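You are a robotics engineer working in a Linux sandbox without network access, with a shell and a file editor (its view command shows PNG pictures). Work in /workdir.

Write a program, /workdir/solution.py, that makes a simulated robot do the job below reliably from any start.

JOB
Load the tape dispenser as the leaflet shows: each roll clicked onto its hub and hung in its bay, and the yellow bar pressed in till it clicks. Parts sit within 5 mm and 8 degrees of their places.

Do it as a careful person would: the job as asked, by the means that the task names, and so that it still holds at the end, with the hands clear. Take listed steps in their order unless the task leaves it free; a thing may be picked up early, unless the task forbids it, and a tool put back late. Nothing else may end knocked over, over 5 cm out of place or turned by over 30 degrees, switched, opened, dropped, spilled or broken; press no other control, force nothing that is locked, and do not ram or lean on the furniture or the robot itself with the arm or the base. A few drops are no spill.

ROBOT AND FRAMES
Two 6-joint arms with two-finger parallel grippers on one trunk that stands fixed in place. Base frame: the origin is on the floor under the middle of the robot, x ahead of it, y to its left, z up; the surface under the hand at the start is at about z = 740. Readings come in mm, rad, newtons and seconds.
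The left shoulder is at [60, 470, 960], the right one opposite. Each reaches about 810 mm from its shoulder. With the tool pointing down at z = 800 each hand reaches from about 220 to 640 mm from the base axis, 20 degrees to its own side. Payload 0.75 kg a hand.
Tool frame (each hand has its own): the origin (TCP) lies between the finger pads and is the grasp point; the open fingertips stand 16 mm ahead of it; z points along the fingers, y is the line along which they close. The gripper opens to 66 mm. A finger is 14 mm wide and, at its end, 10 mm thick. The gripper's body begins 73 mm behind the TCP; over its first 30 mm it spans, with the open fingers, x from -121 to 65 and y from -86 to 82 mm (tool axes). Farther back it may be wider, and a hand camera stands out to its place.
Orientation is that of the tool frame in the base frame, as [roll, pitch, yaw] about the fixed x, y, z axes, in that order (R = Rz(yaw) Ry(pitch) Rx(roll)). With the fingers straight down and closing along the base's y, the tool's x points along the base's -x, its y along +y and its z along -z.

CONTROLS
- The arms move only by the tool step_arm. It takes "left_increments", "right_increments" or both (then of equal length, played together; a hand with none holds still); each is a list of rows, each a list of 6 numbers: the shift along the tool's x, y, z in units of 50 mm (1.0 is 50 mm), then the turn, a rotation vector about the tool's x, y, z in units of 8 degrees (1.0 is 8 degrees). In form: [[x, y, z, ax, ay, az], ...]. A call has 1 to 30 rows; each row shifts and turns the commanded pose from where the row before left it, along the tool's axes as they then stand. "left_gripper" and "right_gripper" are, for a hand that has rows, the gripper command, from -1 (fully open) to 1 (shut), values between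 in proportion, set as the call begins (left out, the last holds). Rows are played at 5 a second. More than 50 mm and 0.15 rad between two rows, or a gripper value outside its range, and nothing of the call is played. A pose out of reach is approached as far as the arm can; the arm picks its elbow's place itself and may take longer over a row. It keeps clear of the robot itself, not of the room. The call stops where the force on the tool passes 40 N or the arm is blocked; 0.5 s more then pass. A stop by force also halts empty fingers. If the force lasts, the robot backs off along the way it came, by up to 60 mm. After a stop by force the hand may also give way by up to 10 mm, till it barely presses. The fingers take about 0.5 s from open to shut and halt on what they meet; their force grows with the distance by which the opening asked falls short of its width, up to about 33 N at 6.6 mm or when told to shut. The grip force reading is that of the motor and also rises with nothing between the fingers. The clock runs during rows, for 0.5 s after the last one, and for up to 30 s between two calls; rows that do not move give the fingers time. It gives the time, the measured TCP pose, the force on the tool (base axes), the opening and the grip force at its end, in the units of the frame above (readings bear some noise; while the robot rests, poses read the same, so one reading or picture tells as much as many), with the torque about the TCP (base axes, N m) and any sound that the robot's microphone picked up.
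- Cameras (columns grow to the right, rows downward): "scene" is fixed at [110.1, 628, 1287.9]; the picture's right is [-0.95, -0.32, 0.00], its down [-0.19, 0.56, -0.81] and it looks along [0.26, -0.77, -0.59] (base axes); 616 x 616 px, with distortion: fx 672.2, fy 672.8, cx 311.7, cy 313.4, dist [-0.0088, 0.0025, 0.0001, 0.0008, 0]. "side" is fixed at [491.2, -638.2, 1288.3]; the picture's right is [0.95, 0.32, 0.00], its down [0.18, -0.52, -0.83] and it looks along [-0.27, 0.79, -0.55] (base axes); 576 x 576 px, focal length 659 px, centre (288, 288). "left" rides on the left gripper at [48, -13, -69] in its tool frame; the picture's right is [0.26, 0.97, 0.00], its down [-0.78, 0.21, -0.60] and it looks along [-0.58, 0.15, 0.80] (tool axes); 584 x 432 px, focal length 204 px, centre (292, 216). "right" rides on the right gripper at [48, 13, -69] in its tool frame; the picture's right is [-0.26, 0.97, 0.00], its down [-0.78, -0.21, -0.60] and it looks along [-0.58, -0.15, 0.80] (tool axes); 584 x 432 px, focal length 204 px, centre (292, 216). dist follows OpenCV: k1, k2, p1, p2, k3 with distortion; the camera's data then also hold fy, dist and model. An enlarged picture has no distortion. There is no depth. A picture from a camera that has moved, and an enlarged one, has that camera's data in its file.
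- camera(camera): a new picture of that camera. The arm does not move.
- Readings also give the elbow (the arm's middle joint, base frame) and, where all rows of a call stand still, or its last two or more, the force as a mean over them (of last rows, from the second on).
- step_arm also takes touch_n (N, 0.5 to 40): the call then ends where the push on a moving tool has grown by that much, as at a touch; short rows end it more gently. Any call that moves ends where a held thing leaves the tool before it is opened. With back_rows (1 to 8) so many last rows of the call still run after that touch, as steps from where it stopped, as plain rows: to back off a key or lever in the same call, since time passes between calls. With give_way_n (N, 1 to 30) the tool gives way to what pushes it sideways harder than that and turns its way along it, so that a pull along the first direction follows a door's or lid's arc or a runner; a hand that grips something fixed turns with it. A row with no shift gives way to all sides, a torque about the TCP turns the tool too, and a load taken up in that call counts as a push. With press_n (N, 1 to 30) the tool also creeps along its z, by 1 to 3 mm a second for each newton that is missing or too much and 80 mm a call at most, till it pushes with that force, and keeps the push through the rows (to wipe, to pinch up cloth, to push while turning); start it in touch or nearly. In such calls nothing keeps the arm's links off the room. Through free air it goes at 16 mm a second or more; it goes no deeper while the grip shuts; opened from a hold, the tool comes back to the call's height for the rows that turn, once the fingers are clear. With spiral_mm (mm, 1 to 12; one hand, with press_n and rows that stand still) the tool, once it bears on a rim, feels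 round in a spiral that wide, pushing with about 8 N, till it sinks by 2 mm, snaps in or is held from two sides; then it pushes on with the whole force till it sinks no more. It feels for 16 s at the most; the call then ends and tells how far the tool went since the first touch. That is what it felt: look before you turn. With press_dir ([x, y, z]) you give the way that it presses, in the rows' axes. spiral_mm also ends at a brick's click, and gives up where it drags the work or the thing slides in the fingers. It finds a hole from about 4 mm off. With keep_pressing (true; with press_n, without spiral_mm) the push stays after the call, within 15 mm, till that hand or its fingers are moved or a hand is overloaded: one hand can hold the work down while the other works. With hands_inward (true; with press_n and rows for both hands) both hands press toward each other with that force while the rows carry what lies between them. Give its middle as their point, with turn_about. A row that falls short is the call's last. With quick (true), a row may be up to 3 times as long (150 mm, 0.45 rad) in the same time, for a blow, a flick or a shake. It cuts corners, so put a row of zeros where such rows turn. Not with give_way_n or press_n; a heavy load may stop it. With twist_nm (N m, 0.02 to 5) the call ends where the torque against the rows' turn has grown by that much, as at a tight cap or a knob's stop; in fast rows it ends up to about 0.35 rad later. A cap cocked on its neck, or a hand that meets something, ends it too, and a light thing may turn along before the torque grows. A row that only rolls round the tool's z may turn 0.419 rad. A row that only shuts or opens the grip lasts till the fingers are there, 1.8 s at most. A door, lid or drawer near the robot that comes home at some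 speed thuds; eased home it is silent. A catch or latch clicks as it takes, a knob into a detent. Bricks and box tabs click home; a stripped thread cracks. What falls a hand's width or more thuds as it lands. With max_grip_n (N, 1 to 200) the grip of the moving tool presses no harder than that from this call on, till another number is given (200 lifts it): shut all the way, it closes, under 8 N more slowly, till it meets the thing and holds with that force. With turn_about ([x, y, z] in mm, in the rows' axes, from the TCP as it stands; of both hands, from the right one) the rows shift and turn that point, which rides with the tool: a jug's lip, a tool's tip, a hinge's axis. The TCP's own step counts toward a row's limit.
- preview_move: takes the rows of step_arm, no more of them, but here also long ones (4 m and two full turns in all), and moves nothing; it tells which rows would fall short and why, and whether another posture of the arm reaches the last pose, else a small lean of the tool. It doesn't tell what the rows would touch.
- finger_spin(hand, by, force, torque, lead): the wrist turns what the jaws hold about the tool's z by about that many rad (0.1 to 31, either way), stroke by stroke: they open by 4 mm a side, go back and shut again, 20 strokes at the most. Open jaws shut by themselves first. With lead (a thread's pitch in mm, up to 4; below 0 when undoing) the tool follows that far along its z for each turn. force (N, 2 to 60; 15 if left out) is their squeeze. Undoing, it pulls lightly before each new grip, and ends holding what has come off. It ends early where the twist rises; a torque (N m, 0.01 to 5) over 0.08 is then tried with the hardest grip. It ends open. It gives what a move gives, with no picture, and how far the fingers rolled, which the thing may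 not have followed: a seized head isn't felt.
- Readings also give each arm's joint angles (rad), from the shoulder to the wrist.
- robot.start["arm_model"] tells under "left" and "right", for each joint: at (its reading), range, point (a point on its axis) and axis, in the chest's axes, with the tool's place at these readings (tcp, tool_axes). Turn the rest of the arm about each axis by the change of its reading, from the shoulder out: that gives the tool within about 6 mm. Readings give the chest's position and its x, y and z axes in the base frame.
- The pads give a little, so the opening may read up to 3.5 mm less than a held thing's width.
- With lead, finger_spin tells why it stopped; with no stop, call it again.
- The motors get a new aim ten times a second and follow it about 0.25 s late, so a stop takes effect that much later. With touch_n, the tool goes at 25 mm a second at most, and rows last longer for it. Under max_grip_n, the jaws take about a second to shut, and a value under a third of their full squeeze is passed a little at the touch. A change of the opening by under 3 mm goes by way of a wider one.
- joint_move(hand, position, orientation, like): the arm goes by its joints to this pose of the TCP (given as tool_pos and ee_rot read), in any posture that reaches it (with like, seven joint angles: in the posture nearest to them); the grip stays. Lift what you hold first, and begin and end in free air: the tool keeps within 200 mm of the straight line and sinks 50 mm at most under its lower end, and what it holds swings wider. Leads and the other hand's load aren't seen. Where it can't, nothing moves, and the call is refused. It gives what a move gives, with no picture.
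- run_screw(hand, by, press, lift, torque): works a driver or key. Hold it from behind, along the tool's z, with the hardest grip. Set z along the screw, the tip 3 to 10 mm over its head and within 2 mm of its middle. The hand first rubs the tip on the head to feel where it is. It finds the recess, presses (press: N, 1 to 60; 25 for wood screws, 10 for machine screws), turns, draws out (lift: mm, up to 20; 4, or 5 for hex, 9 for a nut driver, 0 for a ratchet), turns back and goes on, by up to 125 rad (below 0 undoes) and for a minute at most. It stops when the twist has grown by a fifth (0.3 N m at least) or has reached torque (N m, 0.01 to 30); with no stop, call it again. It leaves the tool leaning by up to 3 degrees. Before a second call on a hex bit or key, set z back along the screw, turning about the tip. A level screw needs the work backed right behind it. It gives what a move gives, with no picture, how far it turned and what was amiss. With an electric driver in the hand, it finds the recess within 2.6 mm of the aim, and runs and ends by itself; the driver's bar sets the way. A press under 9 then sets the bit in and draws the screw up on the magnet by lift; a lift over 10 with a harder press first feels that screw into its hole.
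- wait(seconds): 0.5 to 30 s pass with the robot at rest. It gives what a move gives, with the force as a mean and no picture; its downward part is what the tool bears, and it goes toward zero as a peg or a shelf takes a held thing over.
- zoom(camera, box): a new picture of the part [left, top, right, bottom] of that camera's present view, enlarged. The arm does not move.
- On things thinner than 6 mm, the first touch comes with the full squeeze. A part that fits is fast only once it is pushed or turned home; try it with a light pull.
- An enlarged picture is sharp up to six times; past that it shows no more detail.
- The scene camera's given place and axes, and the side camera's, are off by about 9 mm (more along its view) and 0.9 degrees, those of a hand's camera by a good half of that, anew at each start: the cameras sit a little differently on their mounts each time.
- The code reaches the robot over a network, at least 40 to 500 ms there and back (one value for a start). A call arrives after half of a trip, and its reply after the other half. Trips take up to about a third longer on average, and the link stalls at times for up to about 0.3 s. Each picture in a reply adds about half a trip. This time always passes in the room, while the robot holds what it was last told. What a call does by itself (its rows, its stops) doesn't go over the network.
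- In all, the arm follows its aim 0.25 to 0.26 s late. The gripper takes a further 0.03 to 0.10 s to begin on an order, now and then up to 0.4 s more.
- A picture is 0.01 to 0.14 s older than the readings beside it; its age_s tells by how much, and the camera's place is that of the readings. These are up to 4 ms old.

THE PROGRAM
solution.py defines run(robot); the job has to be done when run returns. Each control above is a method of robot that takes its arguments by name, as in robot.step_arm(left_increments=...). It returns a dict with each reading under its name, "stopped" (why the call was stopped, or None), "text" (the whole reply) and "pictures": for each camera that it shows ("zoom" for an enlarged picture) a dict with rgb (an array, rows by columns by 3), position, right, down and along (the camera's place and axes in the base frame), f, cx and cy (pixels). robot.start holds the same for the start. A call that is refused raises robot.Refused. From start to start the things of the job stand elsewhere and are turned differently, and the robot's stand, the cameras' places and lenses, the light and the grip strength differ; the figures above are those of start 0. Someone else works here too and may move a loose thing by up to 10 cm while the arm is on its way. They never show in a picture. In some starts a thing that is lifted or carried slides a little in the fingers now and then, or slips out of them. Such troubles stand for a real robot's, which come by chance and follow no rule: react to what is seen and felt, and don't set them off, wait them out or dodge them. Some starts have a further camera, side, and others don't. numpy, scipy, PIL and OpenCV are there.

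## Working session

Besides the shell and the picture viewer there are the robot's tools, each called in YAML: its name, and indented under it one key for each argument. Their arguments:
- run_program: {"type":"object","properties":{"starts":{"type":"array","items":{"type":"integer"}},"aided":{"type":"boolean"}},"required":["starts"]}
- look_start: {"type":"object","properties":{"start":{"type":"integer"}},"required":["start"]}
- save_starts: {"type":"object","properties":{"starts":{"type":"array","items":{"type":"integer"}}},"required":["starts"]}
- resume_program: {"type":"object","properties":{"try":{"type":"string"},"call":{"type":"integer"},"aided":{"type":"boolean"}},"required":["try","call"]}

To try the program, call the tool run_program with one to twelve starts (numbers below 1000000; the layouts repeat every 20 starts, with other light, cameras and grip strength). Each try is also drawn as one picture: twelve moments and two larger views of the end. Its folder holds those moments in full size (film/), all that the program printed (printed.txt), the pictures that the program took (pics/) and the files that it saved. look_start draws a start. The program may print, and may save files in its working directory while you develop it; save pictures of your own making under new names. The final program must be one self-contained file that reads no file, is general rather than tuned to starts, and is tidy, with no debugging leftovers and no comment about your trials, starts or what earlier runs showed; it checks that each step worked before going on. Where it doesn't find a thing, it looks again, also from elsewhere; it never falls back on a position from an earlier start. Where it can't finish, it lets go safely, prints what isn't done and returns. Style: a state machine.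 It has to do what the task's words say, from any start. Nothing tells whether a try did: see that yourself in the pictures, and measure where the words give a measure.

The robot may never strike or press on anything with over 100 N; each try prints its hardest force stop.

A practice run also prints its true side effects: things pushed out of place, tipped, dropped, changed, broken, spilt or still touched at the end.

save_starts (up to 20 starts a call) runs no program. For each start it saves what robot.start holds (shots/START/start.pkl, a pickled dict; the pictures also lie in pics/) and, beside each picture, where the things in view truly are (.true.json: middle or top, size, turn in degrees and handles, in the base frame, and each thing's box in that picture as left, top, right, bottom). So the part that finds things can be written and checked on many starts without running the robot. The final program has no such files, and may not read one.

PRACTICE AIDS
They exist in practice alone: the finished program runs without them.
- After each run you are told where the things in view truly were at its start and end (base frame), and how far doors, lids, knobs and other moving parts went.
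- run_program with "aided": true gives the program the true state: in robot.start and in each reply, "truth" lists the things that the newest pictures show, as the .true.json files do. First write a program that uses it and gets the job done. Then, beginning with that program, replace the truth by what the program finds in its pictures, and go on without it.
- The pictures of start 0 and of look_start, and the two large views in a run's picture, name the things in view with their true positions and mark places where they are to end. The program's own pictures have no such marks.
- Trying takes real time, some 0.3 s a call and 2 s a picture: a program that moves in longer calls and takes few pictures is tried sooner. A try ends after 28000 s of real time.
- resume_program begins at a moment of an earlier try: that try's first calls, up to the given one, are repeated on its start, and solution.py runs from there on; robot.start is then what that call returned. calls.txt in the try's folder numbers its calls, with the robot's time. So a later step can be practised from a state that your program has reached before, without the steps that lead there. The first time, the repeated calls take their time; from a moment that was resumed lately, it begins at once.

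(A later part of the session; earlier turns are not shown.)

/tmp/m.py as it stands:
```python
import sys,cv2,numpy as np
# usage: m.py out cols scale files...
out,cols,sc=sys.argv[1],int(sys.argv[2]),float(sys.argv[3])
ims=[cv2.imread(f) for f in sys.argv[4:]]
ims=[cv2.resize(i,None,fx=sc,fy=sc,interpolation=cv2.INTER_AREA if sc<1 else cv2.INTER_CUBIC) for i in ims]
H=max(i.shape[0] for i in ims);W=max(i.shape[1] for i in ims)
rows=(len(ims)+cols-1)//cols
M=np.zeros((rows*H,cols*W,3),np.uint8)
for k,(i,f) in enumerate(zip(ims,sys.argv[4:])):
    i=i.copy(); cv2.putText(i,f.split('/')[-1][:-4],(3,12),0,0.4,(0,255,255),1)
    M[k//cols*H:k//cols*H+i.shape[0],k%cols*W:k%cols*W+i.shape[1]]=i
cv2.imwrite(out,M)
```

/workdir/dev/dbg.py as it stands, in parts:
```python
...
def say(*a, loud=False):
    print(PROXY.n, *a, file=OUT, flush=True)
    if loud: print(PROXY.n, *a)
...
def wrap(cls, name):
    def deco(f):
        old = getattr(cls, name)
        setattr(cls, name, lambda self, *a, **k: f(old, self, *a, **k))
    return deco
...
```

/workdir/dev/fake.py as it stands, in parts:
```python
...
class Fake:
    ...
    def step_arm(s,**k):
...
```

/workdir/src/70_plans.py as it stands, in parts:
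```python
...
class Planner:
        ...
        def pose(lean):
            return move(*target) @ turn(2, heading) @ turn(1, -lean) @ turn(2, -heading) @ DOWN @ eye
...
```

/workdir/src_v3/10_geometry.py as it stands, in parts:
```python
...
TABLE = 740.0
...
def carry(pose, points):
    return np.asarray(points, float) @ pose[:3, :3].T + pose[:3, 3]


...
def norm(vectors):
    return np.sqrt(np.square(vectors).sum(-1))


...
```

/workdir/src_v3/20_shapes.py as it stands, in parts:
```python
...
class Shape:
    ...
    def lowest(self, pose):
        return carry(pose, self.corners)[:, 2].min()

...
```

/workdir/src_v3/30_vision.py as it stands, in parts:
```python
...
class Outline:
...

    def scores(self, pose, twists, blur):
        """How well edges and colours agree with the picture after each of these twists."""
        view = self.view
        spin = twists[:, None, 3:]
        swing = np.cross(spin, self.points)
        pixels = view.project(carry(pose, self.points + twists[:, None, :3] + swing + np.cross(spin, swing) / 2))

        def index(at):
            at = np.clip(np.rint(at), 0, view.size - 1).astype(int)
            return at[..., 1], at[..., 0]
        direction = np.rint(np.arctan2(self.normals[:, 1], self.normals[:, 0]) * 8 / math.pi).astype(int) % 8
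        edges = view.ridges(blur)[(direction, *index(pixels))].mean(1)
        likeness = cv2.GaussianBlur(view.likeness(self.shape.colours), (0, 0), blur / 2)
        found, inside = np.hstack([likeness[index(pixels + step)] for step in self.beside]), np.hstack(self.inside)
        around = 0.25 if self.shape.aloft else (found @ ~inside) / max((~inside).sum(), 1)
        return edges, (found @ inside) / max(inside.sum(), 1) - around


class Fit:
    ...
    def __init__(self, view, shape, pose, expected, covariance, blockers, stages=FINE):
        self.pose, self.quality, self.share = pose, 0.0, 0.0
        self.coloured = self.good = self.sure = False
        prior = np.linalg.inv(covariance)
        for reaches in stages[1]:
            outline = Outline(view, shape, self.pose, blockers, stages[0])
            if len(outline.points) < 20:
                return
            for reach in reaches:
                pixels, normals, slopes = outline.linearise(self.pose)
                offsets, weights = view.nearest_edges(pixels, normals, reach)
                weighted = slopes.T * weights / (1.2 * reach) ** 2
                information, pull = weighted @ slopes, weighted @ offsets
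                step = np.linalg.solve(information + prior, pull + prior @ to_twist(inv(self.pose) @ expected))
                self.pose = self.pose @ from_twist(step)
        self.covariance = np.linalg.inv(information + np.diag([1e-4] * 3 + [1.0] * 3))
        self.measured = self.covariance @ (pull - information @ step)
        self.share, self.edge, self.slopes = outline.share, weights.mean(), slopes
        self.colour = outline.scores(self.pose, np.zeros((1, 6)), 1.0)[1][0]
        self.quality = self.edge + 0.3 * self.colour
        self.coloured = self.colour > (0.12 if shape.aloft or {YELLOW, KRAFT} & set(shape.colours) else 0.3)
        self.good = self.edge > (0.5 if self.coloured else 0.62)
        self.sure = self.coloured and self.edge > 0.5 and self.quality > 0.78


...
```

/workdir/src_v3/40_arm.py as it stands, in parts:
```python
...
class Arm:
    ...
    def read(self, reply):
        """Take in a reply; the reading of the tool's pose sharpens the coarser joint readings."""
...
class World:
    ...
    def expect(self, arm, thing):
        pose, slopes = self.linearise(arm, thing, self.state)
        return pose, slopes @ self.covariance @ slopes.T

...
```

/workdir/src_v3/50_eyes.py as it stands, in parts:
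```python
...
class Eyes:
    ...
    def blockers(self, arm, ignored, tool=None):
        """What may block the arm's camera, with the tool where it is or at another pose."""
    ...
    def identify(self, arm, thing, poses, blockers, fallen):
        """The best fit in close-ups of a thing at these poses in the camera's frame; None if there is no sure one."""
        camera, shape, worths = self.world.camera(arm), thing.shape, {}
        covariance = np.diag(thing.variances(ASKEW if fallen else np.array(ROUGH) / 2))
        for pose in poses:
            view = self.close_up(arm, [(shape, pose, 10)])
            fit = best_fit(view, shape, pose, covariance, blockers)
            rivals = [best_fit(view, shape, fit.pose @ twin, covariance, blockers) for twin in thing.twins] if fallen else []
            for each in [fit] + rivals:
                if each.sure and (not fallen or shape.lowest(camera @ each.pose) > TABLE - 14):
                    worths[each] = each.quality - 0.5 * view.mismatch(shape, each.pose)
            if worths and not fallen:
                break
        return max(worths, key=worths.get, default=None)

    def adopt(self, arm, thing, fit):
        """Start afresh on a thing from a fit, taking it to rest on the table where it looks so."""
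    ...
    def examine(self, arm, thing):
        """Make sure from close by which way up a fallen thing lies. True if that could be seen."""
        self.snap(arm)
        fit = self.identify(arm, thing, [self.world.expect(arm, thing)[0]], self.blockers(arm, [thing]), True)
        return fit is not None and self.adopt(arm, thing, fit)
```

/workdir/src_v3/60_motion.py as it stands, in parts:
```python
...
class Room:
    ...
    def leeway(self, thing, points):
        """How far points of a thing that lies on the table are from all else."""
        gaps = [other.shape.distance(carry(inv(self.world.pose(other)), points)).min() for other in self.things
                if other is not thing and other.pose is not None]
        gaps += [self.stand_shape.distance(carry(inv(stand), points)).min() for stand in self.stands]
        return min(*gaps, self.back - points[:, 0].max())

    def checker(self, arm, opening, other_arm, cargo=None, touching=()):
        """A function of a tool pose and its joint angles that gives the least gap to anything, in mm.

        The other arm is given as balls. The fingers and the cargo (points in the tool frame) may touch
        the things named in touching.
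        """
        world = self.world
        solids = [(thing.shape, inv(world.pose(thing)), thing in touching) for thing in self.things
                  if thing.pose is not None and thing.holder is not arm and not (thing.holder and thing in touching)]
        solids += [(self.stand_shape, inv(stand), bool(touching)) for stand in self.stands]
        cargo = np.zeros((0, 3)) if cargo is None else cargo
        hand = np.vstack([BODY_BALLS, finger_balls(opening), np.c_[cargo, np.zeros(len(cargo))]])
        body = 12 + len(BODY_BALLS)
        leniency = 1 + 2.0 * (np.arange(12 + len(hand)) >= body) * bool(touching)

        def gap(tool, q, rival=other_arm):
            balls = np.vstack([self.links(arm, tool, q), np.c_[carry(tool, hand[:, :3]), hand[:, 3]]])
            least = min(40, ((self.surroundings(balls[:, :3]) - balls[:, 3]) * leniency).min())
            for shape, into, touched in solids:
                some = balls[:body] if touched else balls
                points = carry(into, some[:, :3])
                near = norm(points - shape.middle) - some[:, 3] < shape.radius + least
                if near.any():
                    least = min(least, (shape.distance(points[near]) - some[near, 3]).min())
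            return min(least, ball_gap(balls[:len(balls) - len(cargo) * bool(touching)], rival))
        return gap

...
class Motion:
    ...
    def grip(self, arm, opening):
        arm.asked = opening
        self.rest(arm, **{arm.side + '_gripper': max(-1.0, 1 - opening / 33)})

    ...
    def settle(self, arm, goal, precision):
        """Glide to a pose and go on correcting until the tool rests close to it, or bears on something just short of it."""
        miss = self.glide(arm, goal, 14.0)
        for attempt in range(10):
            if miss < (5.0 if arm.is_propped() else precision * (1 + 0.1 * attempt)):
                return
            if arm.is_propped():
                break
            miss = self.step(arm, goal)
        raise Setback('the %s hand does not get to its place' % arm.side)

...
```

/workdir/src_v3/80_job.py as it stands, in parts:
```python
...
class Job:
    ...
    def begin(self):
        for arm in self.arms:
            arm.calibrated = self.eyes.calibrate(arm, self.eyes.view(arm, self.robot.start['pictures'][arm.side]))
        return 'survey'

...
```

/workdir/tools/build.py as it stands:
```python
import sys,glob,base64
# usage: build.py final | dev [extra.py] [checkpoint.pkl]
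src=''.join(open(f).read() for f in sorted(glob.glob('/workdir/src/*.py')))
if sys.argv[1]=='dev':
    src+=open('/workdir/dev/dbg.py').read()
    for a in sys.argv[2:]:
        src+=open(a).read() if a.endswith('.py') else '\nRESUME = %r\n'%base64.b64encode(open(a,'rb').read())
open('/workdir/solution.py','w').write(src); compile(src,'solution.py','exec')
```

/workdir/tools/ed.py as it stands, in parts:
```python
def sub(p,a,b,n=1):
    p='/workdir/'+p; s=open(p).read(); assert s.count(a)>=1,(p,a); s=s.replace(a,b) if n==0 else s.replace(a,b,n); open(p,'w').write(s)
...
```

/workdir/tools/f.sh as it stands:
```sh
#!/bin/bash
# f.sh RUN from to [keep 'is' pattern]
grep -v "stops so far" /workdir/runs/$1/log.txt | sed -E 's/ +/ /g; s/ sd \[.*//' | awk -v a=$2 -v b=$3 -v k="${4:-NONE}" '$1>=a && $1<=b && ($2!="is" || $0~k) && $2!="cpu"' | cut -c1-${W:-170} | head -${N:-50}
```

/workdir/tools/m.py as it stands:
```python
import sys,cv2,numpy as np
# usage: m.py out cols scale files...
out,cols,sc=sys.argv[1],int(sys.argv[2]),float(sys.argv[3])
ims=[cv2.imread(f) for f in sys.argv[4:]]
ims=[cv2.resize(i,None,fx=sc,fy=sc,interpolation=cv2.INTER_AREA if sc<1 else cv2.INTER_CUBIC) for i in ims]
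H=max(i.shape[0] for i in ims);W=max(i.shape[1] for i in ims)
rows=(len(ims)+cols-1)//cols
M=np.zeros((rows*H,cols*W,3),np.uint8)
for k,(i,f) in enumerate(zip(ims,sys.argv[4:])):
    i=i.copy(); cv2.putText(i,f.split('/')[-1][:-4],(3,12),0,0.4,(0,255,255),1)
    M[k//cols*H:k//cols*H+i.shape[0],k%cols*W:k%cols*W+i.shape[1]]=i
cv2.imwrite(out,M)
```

View /tmp/d.png

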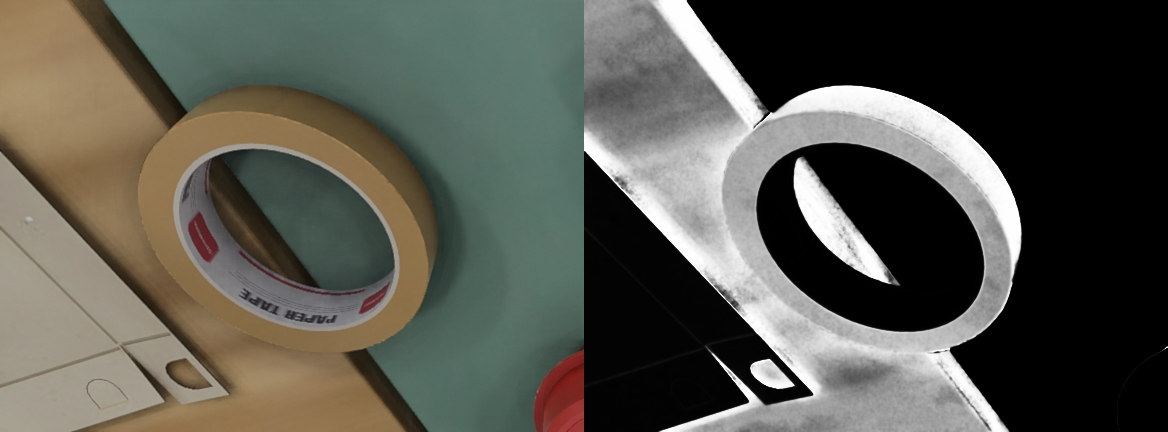

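```bash
cd /workdir; python - <<'E'
exec(open('tools/ed.py').read())
V='src/30_vision.py'
sub(V,'''    def scores(self, pose, twists, blur):
        """How well edges and colours agree with the picture after each of these twists."""''','''    def scores(self, pose, twists, blur, most_around=1.0):
        """How well edges and colours agree with the picture after each of these twists.

        The shape's colour counts for it inside the outline and, up to most_around, against it outside.
        """''')
sub(V,'''        around = 0.25 if self.shape.aloft else (found @ ~inside) / max((~inside).sum(), 1)
''','''        around = 0.25 if self.shape.aloft else np.minimum((found @ ~inside) / max((~inside).sum(), 1), most_around)
''')
sub(V,'np.zeros((1, 6)), 1.0)[1][0]','np.zeros((1, 6)), 1.0, 0.2 if self.edge > 0.7 else 1.0)[1][0]')
E_='src/50_eyes.py'
sub(E_,'(not fallen or shape.lowest(camera @ each.pose) > TABLE - 14)','(not fallen or self.room.supports(thing, camera @ each.pose))')
sub(E_,'''        fit = self.identify(arm, thing, [self.world.expect(arm, thing)[0]], self.blockers(arm, [thing]), True)
        return fit is not None and self.adopt(arm, thing, fit)
''','''        expected, middle = self.world.expect(arm, thing)[0], thing.shape.middle
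        fit = self.identify(arm, thing, [expected], self.blockers(arm, [thing]), True)
        return fit is not None and norm(carry(fit.pose, middle) - carry(expected, middle)) < 25 and self.adopt(arm, thing, fit)
''')
sub('src/60_motion.py','''    def checker(self, arm, opening, other_arm''','''    def supports(self, thing, pose):
        """False if a thing at this pose would lie in the table, or hang in the air with nothing near it."""
        height = thing.shape.lowest(pose) - TABLE
        return height > -14 and (height < 14 or self.leeway(thing, carry(pose, thing.shape.hull)) < 18)

    def checker(self, arm, opening, other_arm''')
sub('src/60_motion.py','precision * (1 + 0.1 * attempt)','precision * (1 + 0.03 * attempt + 0.02 * attempt ** 2)')
sub('src/80_job.py','''        for arm in self.arms:
            if arm.load is None:
                self.motion.grip(arm, arm.asked or''','''        for arm in sorted(self.arms, key=lambda each: each.asked):
            if arm.load is None:
                self.motion.grip(arm, arm.asked or''')
E
grep -E "SETB|False|heard: (pop|thud)" runs/029_start{27,28,29,30,31,32,33,35}/log.txt | sed -E 's/ +/ /g; s/ sd \[.*//' | cut -c6-150; N=30 tools/s.sh 029_start30 | tail -22 | cut -c1-140
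```

```text
029_start27/log.txt:10 detect r bar False 
029_start28/log.txt:195 SETBACK pick the kraft roll has been moved
029_start30/log.txt:69 track l white roll False e0.84 c0.56 sh0.45 [46. 25.8 -0.2 -0.2 -0.2 -0.3]
029_start30/log.txt:69 SETBACK pick the white roll is not where it was
029_start35/log.txt:6 detect r narrow hub False 
029_start35/log.txt:10 detect r bar False 
0 fingers r True e0.84 c0.66 [-2.3 4.9 4.2 0. -0.1 -0.1]
0:survey 
6 fit e0.77 c0.75 sh1.00
6 detect r dispenser True [412.2 114.5 785. ] [ 0. -0. -86.3]
7 fit e0.68 c0.91 sh0.81
7 detect r narrow hub True [493.9 259.7 793. ] [-0. 0. -0.1]
8 fit e0.83 c0.63 sh0.90
8 detect r white roll True [363.2 274.2 752. ] [ 0. 0.1 -0.1]
9 fit e0.73 c0.93 sh1.00
9 detect r wide hub True [513.1 -19.6 799. ] [-0. 0.1 -0.1]
10 fit e0.81 c0.44 sh1.00
10 detect r kraft roll True [382.1 -49. 758. ] [0. 0. 0.]
11 fit e0.83 c0.36 sh0.68
11 detect r bar True [537.9 112.2 753. ] [-0. -0. 85.8]
11:survey 22:pick 39:set_bar 61:pick 
69 fit e0.07 c0.00 sh0.72
69 track l white roll False e0.84 c0.56 sh0.45 [46. 25.8 -0.2 -0.2 -0.2 -0.3]
69 SETBACK pick the white roll is not where it was
69:recover 74:survey 85:examine 
91 fit e0.84 c0.52 sh1.00
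92:pick 109:set_roll 129:press_roll 147:pick 163:hand_over 183:hand_over 205:hang_reel 242:pick 260:set_roll 281:press_roll 299:pick 315:han
```

```bash
cd /workdir; N=24 W=130 tools/f.sh 029_start30 163 190 | grep -E "plan|STATE|track"; cat > dev/x31.py <<'E'

# practice only: let go of the load now and then, to test the recovery
CHAOS = dict(rng=None, due=None, done=set())
@wrap(Job, 'grasp')
def _(old, s, arm, gap, part, *a, **k):
    old(s, arm, gap, part, *a, **k)
    rng = CHAOS['rng'] = CHAOS['rng'] or np.random.default_rng(int(abs(s.robot.start['right_tool_pos'][1]) * 10 + s.robot.start['pictures']['left']['rgb'].mean() * 1000))
    if part is not s.dispenser and part.name not in CHAOS['done'] and rng.random() < (1.0 if part is s.bar else 0.5):
        CHAOS['due'] = [arm, part, int(rng.integers(2, 8))]
    else: CHAOS['due'] = None
@wrap(Motion, 'call')
def _(old, s, arm, aim, control, **k):
    old(s, arm, aim, control, **k)
    due = CHAOS['due']
    if due and due[0].load is due[1]:
        due[2] -= 1
        if due[2] <= 0:
            a = due[0]; CHAOS['due'] = None; CHAOS['done'].add(due[1].name); say('  ! INJECT drop', due[1].name, s.world.pose(due[1])[:3, 3])
            s.robot.step_arm(**{a.side + '_increments': [[0.0] * 6] * 3, a.side + '_gripper': 1 - (a.opening + 8) / 33})
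            old(s, a, a.aim, s.robot.step_arm, **{a.side + '_increments': [[0.0] * 6] * 3, a.side + '_gripper': 1})
E
python tools/build.py dev dev/x31.py
```

```text
163 track l white reel True e0.78 c0.62 sh0.61 [-0.1 0. 0. -0. 0.1 0. ]
163 STATE hand_over
163 plan -1.08 0 [0.0, 4.0]
163 plan -1.09 3 [0.0, 4.0]
163 plan 1.44 -100 [412.3, 25.48, 906.27, 2.13, 0.14, 1.81, -2.64]
167 track l white reel True e0.77 c0.60 sh0.62 [-0. 0.1 -1.1 0.2 0. 0. ]
171 track r white reel True e0.78 c0.71 sh0.92 [ 1.9 -2.3 -1.4 -2.7 0. 0.3]
175 track r white reel True e0.72 c0.71 sh0.93 [-1.4 -0.5 -1.6 -0.1 0.5 0.7]
183 track r white reel True e0.77 c0.70 sh0.94 [-0.1 -1. 0.5 0.4 0.5 0.1]
183 plan -1.10 [4.0]
183 plan 0.95 0 [0.0, -0.0]
```

run_program:
  starts: [40,41,43,44,45,48]
  aided: true

```text
start 40: the program ran to its end; ended at 1080 s after 516 calls; force stops 0; side effects: none; picture: runs/030_start40/film.png
truly, at the start (base frame, mm): tape dispenser middle [373.0, 8.0, 785.0], turned -85.0 degrees; narrow hub middle [465.0, 150.0, 793.0], turned -90.0 degrees; wide hub middle [465.0, -130.0, 799.0], turned -90.0 degrees; double-sided tape roll middle [328.0, 180.0, 752.0], turned -80.0 degrees; kraft tape roll middle [331.0, -156.0, 758.0], turned -80.0 degrees; tape rest bar middle [500.0, 13.0, 753.0], turned -89.0 degrees; kraft snack box right lid corner flap middle [386.0, -322.0, 743.0], turned to -0.0 degrees (shut 90.0, open 0.0); kraft snack box right lid tongue middle [387.0, -358.0, 744.0], turned to -0.0 degrees (shut 36.0, open 0.0); kraft snack box lid lip middle [295.0, -322.0, 744.0], turned to 12.0 degrees (shut 90.0, open 0.0); kraft snack box right lid skirt middle [384.0, -396.0, 743.0], turned to 12.0 degrees (shut 90.0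, open 0.0); kraft snack box lid middle [295.0, -395.0, 740.0], turned to -0.0 degrees (shut 90.0, open 0.0); kraft snack box left lid corner flap middle [204.0, -322.0, 743.0], turned to -0.0 degrees (shut 90.0, open 0.0); kraft snack box left lid tongue middle [203.0, -358.0, 744.0], turned to -0.0 degrees (shut 36.0, open 0.0); strawberry drink middle [312.0, 279.0, 782.0], turned -20.0 degrees; mango drink middle [382.0, 279.0, 782.0], turned -20.0 degrees; kraft snack box left lid skirt middle [206.0, -396.0, 743.0], turned to 12.0 degrees (shut 90.0, open 0.0)
truly, at the end (base frame, mm): tape dispenser middle [331.0, 48.0, 785.0], turned -87.0 degrees; narrow hub middle [348.0, 87.0, 812.0], turned -177.0 degrees; wide hub middle [350.0, 19.0, 812.0], turned 3.0 degrees; double-sided tape roll middle [348.0, 86.0, 812.0], turned -177.0 degrees; kraft tape roll middle [350.0, 20.0, 812.0], turned 3.0 degrees; tape rest bar middle [267.0, 45.0, 807.0], turned -87.0 degrees; strawberry drink middle [312.0, 415.0, 782.0], turned -90.0 degrees; mango drink middle [382.0, 415.0, 782.0], turned -55.0 degrees; mango drink middle [312.0, 347.0, 782.0], turned -90.0 degrees; strawberry drink middle [382.0, 347.0, 782.0], turned -55.0 degrees; strawberry drink middle [452.0, 415.0, 782.0], turned 15.0 degrees; strawberry drink middle [312.0, 279.0, 782.0], turned -20.0 degrees; mango drink middle [452.0, 347.0, 782.0], turned 15.0 degrees; mango drink middle [382.0, 279.0, 782.0], turned -20.0 degrees; kraft snack box right lid skirt middle [384.0, -396.0, 743.0], turned to 12.0 degrees (shut 90.0, open 0.0); kraft snack box right lid tongue middle [387.0, -358.0, 744.0], turned to -0.0 degrees (shut 36.0, open 0.0)
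truly, parts that move: kraft snack box right lid corner flap turns from 90 (shut) to 0 (open) degrees: -0 at the start, -0 to -0 on the way, -0 at the end; kraft snack box right lid tongue turns from 36 (shut) to 0 (open) degrees: -0 at the start, -0 to -0 on the way, -0 at the end; kraft snack box lid lip turns from 90 (shut) to 0 (open) degrees: 12 at the start, 12 to 12 on the way, 12 at the end; kraft snack box right lid skirt turns from 90 (shut) to 0 (open) degrees: 12 at the start, 12 to 12 on the way, 12 at the end; kraft snack box lid turns from 90 (shut) to 0 (open) degrees: -0 at the start, -0 to -0 on the way, -0 at the end; kraft snack box left lid corner flap turns from 90 (shut) to 0 (open) degrees: -0 at the start, -0 to -0 on the way, -0 at the end; kraft snack box left lid tongue turns from 36 (shut) to 0 (open) degrees: -0 at the start, -0 to -0 on the way, -0 at the end; kraft snack box left lid skirt turns from 90 (shut) to 0 (open) degrees: 12 at the start, 12 to 12 on the way, 12 at the end
Setback: the bar slipped from the left hand.
Setback: the white roll slipped from the left hand.
Setback: the white reel slipped from the right hand.
Setback: the kraft reel slipped from the right hand.
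The dispenser is loaded.

start 41: the program ran to its end; ended at 1686 s after 547 calls; force stops 0; side effects: none; picture: runs/030_start41/film.png
truly, at the start (base frame, mm): tape dispenser middle [484.0, 166.0, 785.0], turned -95.0 degrees; narrow hub middle [565.0, 300.0, 793.0], turned -90.0 degrees; wide hub middle [565.0, 20.0, 799.0], turned -90.0 degrees; double-sided tape roll middle [430.0, 311.0, 752.0], turned -92.0 degrees; kraft tape roll middle [437.0, 15.0, 758.0], turned -86.0 degrees; tape rest bar middle [602.0, 160.0, 753.0], turned -90.0 degrees; kraft snack box left lid corner flap middle [304.0, -172.0, 743.0], turned to -0.0 degrees (shut 90.0, open 0.0); kraft snack box lid lip middle [395.0, -172.0, 744.0], turned to 12.0 degrees (shut 90.0, open 0.0); kraft snack box left lid tongue middle [303.0, -208.0, 744.0], turned to -0.0 degrees (shut 36.0, open 0.0); strawberry drink middle [412.0, 429.0, 782.0], turned -20.0 degrees; kraft snack box left lid skirt middle [306.0, -246.0, 743.0], turned to 12.0 degrees (shut 90.0, open 0.0); kraft snack box lid middle [395.0, -245.0, 740.0], turned to -0.0 degrees (shut 90.0, open 0.0); kraft snack box right lid corner flap middle [486.0, -172.0, 743.0], turned to -0.0 degrees (shut 90.0, open 0.0); mango drink middle [482.0, 429.0, 782.0], turned -20.0 degrees; kraft snack box right lid tongue middle [487.0, -208.0, 744.0], turned to -0.0 degrees (shut 36.0, open 0.0); kraft snack box right lid skirt middle [484.0, -246.0, 743.0], turned to 12.0 degrees (shut 90.0, open 0.0)
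truly, at the end (base frame, mm): tape dispenser middle [484.0, 166.0, 785.0], turned -95.0 degrees; narrow hub middle [435.0, 328.0, 768.0], turned -169.0 degrees; wide hub middle [565.0, 20.0, 799.0], turned -90.0 degrees; double-sided tape roll middle [608.0, 245.0, 777.0], turned 161.0 degrees; kraft tape roll middle [437.0, 15.0, 758.0], turned -86.0 degrees; tape rest bar middle [420.0, 172.0, 807.0], turned 85.0 degrees; strawberry drink middle [412.0, 429.0, 782.0], turned -20.0 degrees; mango drink middle [412.0, 497.0, 782.0], turned -90.0 degrees; kraft snack box left back tongue middle [279.0, -386.0, 750.0], turned to -0.0 degrees (shut 65.0, open 0.0); mango drink middle [482.0, 429.0, 782.0], turned -20.0 degrees; kraft snack box left wall middle [296.0, -425.0, 747.0], turned to 12.0 degrees (shut 90.0, open 0.0); kraft snack box left front tongue middle [279.0, -464.0, 750.0], turned to -0.0 degrees (shut 65.0, open 0.0); kraft snack box middle [395.0, -425.0, 740.0], turned 0.0 degrees; kraft snack box left back corner flap middle [311.0, -340.0, 740.0], turned to 0.0 degrees (shut 90.0, open 0.0); strawberry drink middle [482.0, 497.0, 782.0], turned -55.0 degrees; kraft snack box back wall middle [395.0, -336.0, 740.0], turned to -0.0 degrees (shut 90.0, open 0.0)
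truly, parts that move: kraft snack box left lid corner flap turns from 90 (shut) to 0 (open) degrees: -0 at the start, -0 to -0 on the way, -0 at the end; kraft snack box lid lip turns from 90 (shut) to 0 (open) degrees: 12 at the start, 12 to 12 on the way, 12 at the end; kraft snack box left lid tongue turns from 36 (shut) to 0 (open) degrees: -0 at the start, -0 to -0 on the way, -0 at the end; kraft snack box left lid skirt turns from 90 (shut) to 0 (open) degrees: 12 at the start, 12 to 12 on the way, 12 at the end; kraft snack box lid turns from 90 (shut) to 0 (open) degrees: -0 at the start, -0 to -0 on the way, -0 at the end; kraft snack box right lid corner flap turns from 90 (shut) to 0 (open) degrees: -0 at the start, -0 to -0 on the way, -0 at the end; kraft snack box right lid tongue turns from 36 (shut) to 0 (open) degrees: -0 at the start, -0 to -0 on the way, -0 at the end; kraft snack box right lid skirt turns from 90 (shut) to 0 (open) degrees: 12 at the start, 12 to 12 on the way, 12 at the end
Setback: the bar slipped from the left hand.
Setback: the white reel slipped from the left hand.
Setback: the white reel is not where it was.
Setback: the white reel is not where it was.
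Setback: the white reel is not where it was.
Setback: it is not clear how the white reel lies.
Not done: the bar is not pressed in; the white roll is not hung; the kraft roll is not hung.

start 43: the program ran to its end; ended at 978 s after 443 calls; force stops 0; side effects: none; picture: runs/030_start43/film.png
truly, at the start (base frame, mm): tape dispenser middle [323.0, 69.0, 785.0], turned -178.0 degrees; narrow hub middle [465.0, 200.0, 793.0], turned -90.0 degrees; wide hub middle [465.0, -80.0, 799.0], turned -90.0 degrees; double-sided tape roll middle [334.0, 225.0, 752.0], turned -90.0 degrees; kraft tape roll middle [351.0, -87.0, 758.0], turned -89.0 degrees; tape rest bar middle [455.0, 50.0, 753.0], turned -75.0 degrees; kraft snack box right lid corner flap middle [386.0, -272.0, 743.0], turned to -0.0 degrees (shut 90.0, open 0.0); kraft snack box lid lip middle [295.0, -272.0, 744.0], turned to 12.0 degrees (shut 90.0, open 0.0); kraft snack box right lid tongue middle [387.0, -308.0, 744.0], turned to -0.0 degrees (shut 36.0, open 0.0); kraft snack box right lid skirt middle [384.0, -346.0, 743.0], turned to 12.0 degrees (shut 90.0, open 0.0); kraft snack box lid middle [295.0, -345.0, 740.0], turned to -0.0 degrees (shut 90.0, open 0.0); kraft snack box left lid corner flap middle [204.0, -272.0, 743.0], turned to -0.0 degrees (shut 90.0, open 0.0); strawberry drink middle [312.0, 329.0, 782.0], turned -20.0 degrees; kraft snack box left lid tongue middle [203.0, -308.0, 744.0], turned to -0.0 degrees (shut 36.0, open 0.0); mango drink middle [382.0, 329.0, 782.0], turned -20.0 degrees; kraft snack box left lid skirt middle [206.0, -346.0, 743.0], turned to 12.0 degrees (shut 90.0, open 0.0)
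truly, at the end (base frame, mm): tape dispenser middle [323.0, 69.0, 785.0], turned -178.0 degrees; narrow hub middle [361.0, 52.0, 812.0], turned 92.0 degrees; wide hub middle [293.0, 49.0, 812.0], turned -88.0 degrees; double-sided tape roll middle [360.0, 52.0, 812.0], turned 92.0 degrees; kraft tape roll middle [294.0, 49.0, 812.0], turned -88.0 degrees; tape rest bar middle [321.0, 133.0, 807.0], turned -178.0 degrees; mango drink middle [312.0, 397.0, 782.0], turned -90.0 degrees; strawberry drink middle [382.0, 397.0, 782.0], turned -55.0 degrees; strawberry drink middle [312.0, 465.0, 782.0], turned -90.0 degrees; strawberry drink middle [312.0, 329.0, 782.0], turned -20.0 degrees; mango drink middle [382.0, 465.0, 782.0], turned -55.0 degrees; mango drink middle [382.0, 329.0, 782.0], turned -20.0 degrees; mango drink middle [452.0, 397.0, 782.0], turned 15.0 degrees; strawberry drink middle [452.0, 465.0, 782.0], turned 15.0 degrees; kraft snack box right back corner flap middle [379.0, -440.0, 740.0], turned to 0.0 degrees (shut 90.0, open 0.0); kraft snack box right lid skirt middle [384.0, -346.0, 743.0], turned to 12.0 degrees (shut 90.0, open 0.0)
truly, parts that move: kraft snack box right lid corner flap turns from 90 (shut) to 0 (open) degrees: -0 at the start, -0 to -0 on the way, -0 at the end; kraft snack box lid lip turns from 90 (shut) to 0 (open) degrees: 12 at the start, 12 to 12 on the way, 12 at the end; kraft snack box right lid tongue turns from 36 (shut) to 0 (open) degrees: -0 at the start, -0 to -0 on the way, -0 at the end; kraft snack box right lid skirt turns from 90 (shut) to 0 (open) degrees: 12 at the start, 12 to 12 on the way, 12 at the end; kraft snack box lid turns from 90 (shut) to 0 (open) degrees: -0 at the start, -0 to -0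 on the way, -0 at the end; kraft snack box left lid corner flap turns from 90 (shut) to 0 (open) degrees: -0 at the start, -0 to -0 on the way, -0 at the end; kraft snack box left lid tongue turns from 36 (shut) to 0 (open) degrees: -0 at the start, -0 to -0 on the way, -0 at the end; kraft snack box left lid skirt turns from 90 (shut) to 0 (open) degrees: 12 at the start, 12 to 12 on the way, 12 at the end
Setback: the bar slipped from the left hand.
Setback: the white roll slipped from the left hand.
The dispenser is loaded.

start 44: the program ran to its end; ended at 1925 s after 970 calls; force stops 0; side effects: none; picture: runs/030_start44/film.png
truly, at the start (base frame, mm): tape dispenser middle [419.0, 107.0, 785.0], turned -82.0 degrees; narrow hub middle [515.0, 250.0, 793.0], turned -90.0 degrees; wide hub middle [515.0, -30.0, 799.0], turned -90.0 degrees; double-sided tape roll middle [399.0, 259.0, 752.0], turned 2.0 degrees; kraft tape roll middle [382.0, -63.0, 758.0], turned -180.0 degrees; tape rest bar middle [537.0, 95.0, 753.0], turned -90.0 degrees; strawberry drink middle [362.0, 379.0, 782.0], turned -20.0 degrees; mango drink middle [432.0, 379.0, 782.0], turned -20.0 degrees; kraft snack box left lid corner flap middle [254.0, -222.0, 743.0], turned to -0.0 degrees (shut 90.0, open 0.0); kraft snack box lid lip middle [345.0, -222.0, 744.0], turned to 12.0 degrees (shut 90.0, open 0.0); kraft snack box left lid tongue middle [253.0, -258.0, 744.0], turned to -0.0 degrees (shut 36.0, open 0.0); mango drink middle [362.0, 447.0, 782.0], turned -90.0 degrees; leaflet middle [671.0, 110.0, 873.0], turned -90.0 degrees; kraft snack box left lid skirt middle [256.0, -295.0, 743.0], turned to 12.0 degrees (shut 90.0, open 0.0);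 kraft snack box right lid corner flap middle [436.0, -222.0, 743.0], turned to -0.0 degrees (shut 90.0, open 0.0); strawberry drink middle [432.0, 447.0, 782.0], turned -55.0 degrees
truly, at the end (base frame, mm): tape dispenser middle [419.0, 107.0, 785.0], turned -82.0 degrees; narrow hub middle [432.0, 146.0, 812.0], turned 8.0 degrees; wide hub middle [442.0, 77.0, 812.0], turned -172.0 degrees; double-sided tape roll middle [432.0, 145.0, 812.0], turned 8.0 degrees; kraft tape roll middle [442.0, 78.0, 812.0], turned 8.0 degrees; tape rest bar middle [356.0, 98.0, 807.0], turned -82.0 degrees; strawberry drink middle [362.0, 379.0, 782.0], turned -20.0 degrees; mango drink middle [362.0, 447.0, 782.0], turned -90.0 degrees; mango drink middle [432.0, 379.0, 782.0], turned -20.0 degrees; strawberry drink middle [432.0, 447.0, 782.0], turned -55.0 degrees; strawberry drink middle [362.0, 515.0, 782.0], turned -90.0 degrees; kraft snack box back wall middle [345.0, -386.0, 740.0], turned to -0.0 degrees (shut 90.0, open 0.0); mango drink middle [432.0, 515.0, 782.0], turned -55.0 degrees; kraft snack box middle [345.0, -475.0, 740.0], turned 0.0 degrees; kraft snack box left back corner flap middle [261.0, -390.0, 740.0], turned to 0.0 degrees (shut 90.0, open 0.0); kraft snack box left back tongue middle [230.0, -436.0, 750.0], turned to -0.0 degrees (shut 65.0, open 0.0)
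truly, parts that move: kraft snack box left lid corner flap turns from 90 (shut) to 0 (open) degrees: -0 at the start, -0 to -0 on the way, -0 at the end; kraft snack box lid lip turns from 90 (shut) to 0 (open) degrees: 12 at the start, 12 to 12 on the way, 12 at the end; kraft snack box left lid tongue turns from 36 (shut) to 0 (open) degrees: -0 at the start, -0 to -0 on the way, -0 at the end; kraft snack box left lid skirt turns from 90 (shut) to 0 (open) degrees: 12 at the start, 12 to 12 on the way, 12 at the end; kraft snack box right lid corner flap turns from 90 (shut) to 0 (open) degrees: -0 at the start, -0 to -0 on the way, -0 at the end; kraft snack box back wall turns from 90 (shut) to 0 (open) degrees: -0 at the start, -0 to -0 on the way, -0 at the end; kraft snack box left back corner flap turns from 90 (shut) to 0 (open) degrees: 0 at the start, 0 to 0 on the way, 0 at the end; kraft snack box left back tongue turns from 65 (shut) to 0 (open) degrees: -0 at the start, -0 to -0 on the way, -0 at the end
Setback: the bar slipped from the left hand.
Setback: the white roll slipped from the left hand.
Setback: the white roll is not between the fingers.
Setback: the white roll is not between the fingers.
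Setback: it is not clear how the white roll lies.
Setback: the white roll has been moved.
Setback: it is not clear how the white roll lies.
Setback: the white roll is not where it was.
Setback: the white roll has been moved.
Setback: the white roll has been moved.
Setback: it is not clear how the white roll lies.
Setback: the white roll is not between the fingers.
Setback: the white roll is not where it was.
Setback: the white roll has been moved.
Setback: the white roll is not where it was.
Setback: it is not clear how the white roll lies.
Setback: the white reel slipped from the left hand.
Setback: the kraft reel slipped from the right hand.
The dispenser is loaded.

start 45: the program ran to its end; ended at 2281 s after 936 calls; force stops 0; side effects: tape narrow hub on the floor; tape narrow roll on the floor; picture: runs/030_start45/film.png
truly, at the start (base frame, mm): tape dispenser middle [481.0, 51.0, 785.0], turned -89.0 degrees; narrow hub middle [565.0, 200.0, 793.0], turned -90.0 degrees; wide hub middle [565.0, -80.0, 799.0], turned -90.0 degrees; double-sided tape roll middle [436.0, 203.0, 752.0], turned -81.0 degrees; kraft tape roll middle [408.0, -97.0, 758.0], turned 80.0 degrees; tape rest bar middle [592.0, 58.0, 753.0], turned -94.0 degrees; kraft drinks carrier middle [455.0, 600.0, 765.0], turned -90.0 degrees; strawberry drink middle [412.0, 465.0, 782.0], turned -90.0 degrees; kraft snack box left lid corner flap middle [304.0, -272.0, 743.0], turned to -0.0 degrees (shut 90.0, open 0.0); kraft snack box lid lip middle [395.0, -272.0, 744.0], turned to 12.0 degrees (shut 90.0, open 0.0); mango drink middle [482.0, 465.0, 782.0], turned -55.0 degrees; kraft snack box left lid tongue middle [303.0, -308.0, 744.0], turned to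 -0.0 degrees (shut 36.0, open 0.0); kraft snack box left lid skirt middle [306.0, -346.0, 743.0], turned to 12.0 degrees (shut 90.0, open 0.0); mango drink middle [412.0, 397.0, 782.0], turned -90.0 degrees; kraft snack box lid middle [395.0, -345.0, 740.0], turned to -0.0 degrees (shut 90.0, open 0.0); kraft snack box right lid corner flap middle [486.0, -272.0, 743.0], turned to -0.0 degrees (shut 90.0, open 0.0)
truly, at the end (base frame, mm): tape dispenser middle [481.0, 50.0, 785.0], turned -90.0 degrees; narrow hub middle [247.0, 413.0, 28.0], turned 30.0 degrees; wide hub middle [565.0, -80.0, 799.0], turned -90.0 degrees; double-sided tape roll middle [247.0, 413.0, 27.0], turned 12.0 degrees; kraft tape roll middle [408.0, -97.0, 758.0], turned 80.0 degrees; tape rest bar middle [417.0, 50.0, 807.0], turned -90.0 degrees; mango drink middle [412.0, 397.0, 782.0], turned -90.0 degrees; strawberry drink middle [412.0, 465.0, 782.0], turned -90.0 degrees; strawberry drink middle [412.0, 329.0, 782.0], turned -20.0 degrees; strawberry drink middle [482.0, 397.0, 782.0], turned -55.0 degrees; mango drink middle [482.0, 465.0, 782.0], turned -55.0 degrees; kraft snack box left lid skirt middle [306.0, -346.0, 743.0], turned to 12.0 degrees (shut 90.0, open 0.0); mango drink middle [482.0, 329.0, 782.0], turned -20.0 degrees; kraft snack box left back corner flap middle [311.0, -440.0, 740.0], turned to 0.0 degrees (shut 90.0, open 0.0); kraft snack box back wall middle [395.0, -436.0, 740.0], turned to -0.0 degrees (shut 90.0, open 0.0); kraft snack box left back tongue middle [279.0, -486.0, 750.0], turned to -0.0 degrees (shut 65.0, open 0.0)
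truly, parts that move: kraft snack box left lid corner flap turns from 90 (shut) to 0 (open) degrees: -0 at the start, -0 to -0 on the way, -0 at the end; kraft snack box lid lip turns from 90 (shut) to 0 (open) degrees: 12 at the start, 12 to 12 on the way, 12 at the end; kraft snack box left lid tongue turns from 36 (shut) to 0 (open) degrees: -0 at the start, -0 to -0 on the way, -0 at the end; kraft snack box left lid skirt turns from 90 (shut) to 0 (open) degrees: 12 at the start, 12 to 12 on the way, 12 at the end; kraft snack box lid turns from 90 (shut) to 0 (open) degrees: -0 at the start, -0 to -0 on the way, -0 at the end; kraft snack box right lid corner flap turns from 90 (shut) to 0 (open) degrees: -0 at the start, -0 to -0 on the way, -0 at the end; kraft snack box left back corner flap turns from 90 (shut) to 0 (open) degrees: 0 at the start, 0 to 0 on the way, 0 at the end; kraft snack box back wall turns from 90 (shut) to 0 (open) degrees: -0 at the start, -0 to -0 on the way, -0 at the end
Setback: the bar slipped from the left hand.
Setback: something is in the way of the left hand.
Setback: something is in the way of the left hand.
Setback: the white roll slipped from the left hand.
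Setback: the white roll is not where it was.
Setback: the white roll is not between the fingers.
Setback: it is not clear how the white roll lies.
Setback: the white roll has been moved.
Setback: the white roll has been moved.
Setback: it is not clear how the white roll lies.
Setback: the white roll slipped from the left hand.
Setback: the white roll is not between the fingers.
Setback: the white roll is not where it was.
Setback: the white roll has been moved.
Setback: the white roll is not between the fingers.
Setback: it is not clear how the white roll lies.
Setback: the white reel slipped from the left hand.
Setback: it is not clear how the white reel lies.
Setback: it is not clear how the white reel lies.
Setback: it is not clear how the white reel lies.
Setback: it is not clear how the white reel lies.
Setback: it is not clear how the white reel lies.
Setback: it is not clear how the white reel lies.
Setback: it is not clear how the white reel lies.
Setback: it is not clear how the white reel lies.
Not done: the white roll is not hung; the kraft roll is not hung.

start 48: the program ran to its end; ended at 681 s after 310 calls; force stops 0; side effects: none; picture: runs/030_start48/film.png
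truly, at the start (base frame, mm): tape dispenser middle [404.0, 3.0, 785.0], turned -97.0 degrees; narrow hub middle [515.0, 150.0, 793.0], turned -90.0 degrees; wide hub middle [515.0, -130.0, 799.0], turned -90.0 degrees; double-sided tape roll middle [362.0, 159.0, 752.0], turned -179.0 degrees; kraft tape roll middle [358.0, -166.0, 758.0], turned 141.0 degrees; tape rest bar middle [531.0, 24.0, 753.0], turned -79.0 degrees; strawberry drink middle [362.0, 279.0, 782.0], turned -20.0 degrees; mango drink middle [432.0, 279.0, 782.0], turned -20.0 degrees; leaflet middle [671.0, 10.0, 873.0], turned -90.0 degrees; mango drink middle [362.0, 347.0, 782.0], turned -90.0 degrees; kraft snack box lid lip middle [345.0, -322.0, 744.0], turned to 12.0 degrees (shut 90.0, open 0.0); kraft snack box left lid corner flap middle [254.0, -322.0, 743.0], turned to -0.0 degrees (shut 90.0, open 0.0); strawberry drink middle [432.0, 347.0, 782.0], turned -55.0 degrees; kraft snack box right lid corner flap middle [436.0, -322.0, 743.0], turned to -0.0 degrees (shut 90.0, open 0.0); kraft snack box left lid tongue middle [253.0, -358.0, 744.0], turned to -0.0 degrees (shut 36.0, open 0.0); mango drink middle [502.0, 347.0, 782.0], turned 15.0 degrees
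truly, at the end (base frame, mm): tape dispenser middle [404.0, 3.0, 785.0], turned -97.0 degrees; narrow hub middle [449.0, 158.0, 767.0], turned 18.0 degrees; wide hub middle [515.0, -130.0, 799.0], turned -90.0 degrees; double-sided tape roll middle [362.0, 159.0, 752.0], turned -179.0 degrees; kraft tape roll middle [358.0, -166.0, 758.0], turned 141.0 degrees; tape rest bar middle [475.0, 104.0, 749.0], turned -20.0 degrees; strawberry drink middle [362.0, 415.0, 782.0], turned -90.0 degrees; mango drink middle [362.0, 347.0, 782.0], turned -90.0 degrees; mango drink middle [432.0, 415.0, 782.0], turned -55.0 degrees; strawberry drink middle [432.0, 347.0, 782.0], turned -55.0 degrees; strawberry drink middle [362.0, 279.0, 782.0], turned -20.0 degrees; kraft snack box lid middle [345.0, -395.0, 740.0], turned to -0.0 degrees (shut 90.0, open 0.0); mango drink middle [432.0, 279.0, 782.0], turned -20.0 degrees; strawberry drink middle [502.0, 415.0, 782.0], turned 15.0 degrees; kraft snack box lid lip middle [345.0, -322.0, 744.0], turned to 12.0 degrees (shut 90.0, open 0.0); kraft snack box left lid skirt middle [256.0, -395.0, 743.0], turned to 12.0 degrees (shut 90.0, open 0.0)
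truly, parts that move: kraft snack box lid lip turns from 90 (shut) to 0 (open) degrees: 12 at the start, 12 to 12 on the way, 12 at the end; kraft snack box left lid corner flap turns from 90 (shut) to 0 (open) degrees: -0 at the start, -0 to -0 on the way, -0 at the end; kraft snack box right lid corner flap turns from 90 (shut) to 0 (open) degrees: -0 at the start, -0 to -0 on the way, -0 at the end; kraft snack box left lid tongue turns from 36 (shut) to 0 (open) degrees: -0 at the start, -0 to -0 on the way, -0 at the end; kraft snack box lid turns from 90 (shut) to 0 (open) degrees: -0 at the start, -0 to -0 on the way, -0 at the end; kraft snack box left lid skirt turns from 90 (shut) to 0 (open) degrees: 12 at the start, 12 to 12 on the way, 12 at the end; kraft snack box back wall turns from 90 (shut) to 0 (open) degrees: -0 at the start, -0 to -0 on the way, -0 at the end; kraft snack box right lid skirt turns from 90 (shut) to 0 (open) degrees: 12 at the start, 12 to 12 on the way, 12 at the end
Setback: the bar slipped from the left hand.
Setback: the bar slipped from the left hand.
Not done: the bar is not pressed in; the white roll is not hung; the kraft roll is not hung.
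```

```bash
cd /workdir; cat > tools/t.sh <<'E'
#!/bin/bash
# t.sh RUN from to NAME : story of one thing
grep -E "STATE|SETB|INJECT|heard|(is|detect .|examine .|track .) $4|plan .*w[0-9]" /workdir/runs/$1/log.txt | awk -v a=$2 -v b=$3 '$1>=a && $1<=b' | sed -E 's/ +/ /g; s/ sd \[.*//; s/ None / /; s/\.[0-9]? / /g; s/\.[0-9]?\]/]/g; s/\.0([,)])/\1/g' | awk '/STATE/{printf "%s:%s ", $1,$3; next} $2=="is"{k=$0; sub(/^[0-9]+ /,"",k); if(k==last)next; last=k} {print}' | cut -c1-${W:-150} | head -${N:-50}
E
chmod +x tools/t.sh; N=48 tools/t.sh 030_start44 95 330 'white roll'
```

```text
100 ! step_arm ['heard: snap']
107 is white roll [399 256 751] [0 0 0] truth ([399, 259, 752], 2, 0)
107:pick 107 plan 1.00 lw11 0 [0.1, -0, -2.3, 0, 0, 0]
111 track l white roll True e0.85 c0.61 sh0.84 [-2 -2 -0 -0 0 -0]
115 track l white roll True e0.86 c0.60 sh0.73 [-0 -0 0 -0 0 -0]
120 ! INJECT drop white roll [399 254 774]
122 SETBACK pick the white roll slipped from the left hand
122 is white roll left [399 253 787] [-0 0 0] truth ([400, 257, 752], 0, 0)
122:recover 126:survey 136 detect r white roll True [559 137 775] [ 1 54 -0]
139 is white roll [560 138 775 ] [ 1 54 -0] truth ([400, 257, 752], 0, 0)
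139:examine 145 examine l white roll False 
151 examine r white roll True [562 157 776] [ 2 58 0]
152 is white roll [569 145 770] [ 1 57 0] truth ([400, 257, 752], 0, 0)
152:pick 152 plan -1.08 lw11 3 [3.71, -0.8, 3.81, 0, 0, 0]
152 plan 0.28 lw24 0 [-0.06, 3.03, 0, 0, 0]
158 track l white roll True e0.74 c0.69 sh1.00 [ 1 3 -0 0 -0 0]
162 track l white roll True e0.74 c0.72 sh1.00 [ 6 1 0 -0 -0 -0]
166 SETBACK pick the white roll is not between the fingers
166 is white roll [571 147 767] [ 2 57 0] truth ([400, 257, 752], 0, 0)
166:recover 172:survey 180 track r white roll True e0.79 c0.83 sh0.77 [ 0 -2 -1 0 -2 -0 ]
183 is white roll [570 145 765] [ 2 55 -0] truth ([400, 257, 752], 0, 0)
183:examine 189 examine l white roll False 
195 examine r white roll True [562 156 776] [ 1 56 -0 ]
196 is white roll [565 154 776] [ 1 55 -0 ] truth ([400, 257, 752], 0, 0)
196:pick 196 plan -0.95 lw11 0 [-4, -0.8, -2.46, 0, 0, 0]
196 plan 0.32 lw24 0 [-0.01, -3.22, 0, 0, 0]
202 track l white roll True e0.76 c0.74 sh1.00 [ 3 4 -0 0 0 0]
206 track l white roll True e0.75 c0.72 sh1.00 [ 6 1 -0 -0 -0 -0]
211 SETBACK pick the white roll is not between the fingers
211 is white roll [569 158 769] [ 1 55 -0] truth ([400, 257, 752], 0, 0)
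211:recover 217:survey 225 track r white roll True e0.78 c0.81 sh0.64 [-0 -2 -0 -0 -0 -0 ]
228 is white roll [569 156 769] [ 1 55 -0] truth ([400, 257, 752], 0, 0)
228:examine 234 examine l white roll False 
240 examine r white roll False 
240 SETBACK examine it is not clear how the white roll lies
240:recover 242:survey 250 detect r white roll True [539 136 801] [-25 51 -33]
253 is white roll [539 136 802] [-25 51 -33] truth ([400, 257, 752], 0, 0)
253:examine 259 examine l white roll True [546 142 797 ] [-40 62 -46]
260 is white roll [545 142 796] [-40 62 -46 ] truth ([400, 257, 752], 0, 0)
260:pick 260 plan 0.47 lw24 0 [0, 3.44, 0, 0, 0]
264 track l white roll True e0.74 c0.72 sh1.00 [-0 -0 13 1 -4 0]
267 track l white roll True e0.80 c0.72 sh0.96 [ 6 -17 0 -0 0 0 ]
267 SETBACK pick the white roll has been moved
267 is white roll [557 123 802 ] [-34 58 -40] truth ([400, 257, 752], 0, 0)
267:recover 271:survey 279 track r white roll True e0.66 c0.76 sh0.74 [ 0 6 -7 1 -5 0 ]
282 is white roll [549 128 799] [-28 53 -35] truth ([400, 257, 752], 0, 0)
282:examine 288 examine l white roll False 
294 examine r white roll False 
```

```bash
cd /workdir; grep -E "^13[3-6] " runs/030_start44/log.txt | cut -c1-100; grep -E "detect . white roll" runs/030_start45/log.txt | cut -c1-100 | head -5; python tools/m.py /tmp/e.png 4 0.55 runs/030_start44/ov/{134,135,136,158}.jpg
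```

```text
133   track r narrow hub True e0.70 c0.92 sh0.83 [-1.6 -1.8  1.3 -0.1 -0.   0. ] sd [0.3 0.4 0.4 0.2
134     fit e0.79 c0.83 sh0.67
135     fit e0.80 c0.83 sh0.76
136     fit e0.74 c0.64 sh0.76
136   detect r white roll True [559.2 137.3 775.8] [ 1.9 54.9 -0.1]
7   detect r white roll True [435.9 202.9 752. ] [ 0.  -0.   0.1]
178   detect r white roll True [593.2 102.8 802.4] [-0.1 53.4  0.1]
280   detect r white roll True [596.5 104.4 797. ] [-0.1 53.4  0.1]
355   detect r white roll True [433.4 204.6 752. ] [0.  0.1 0. ]
395   detect r white roll True [605.1 107.1 786.1] [-0.7 53.6 -0.6]
```

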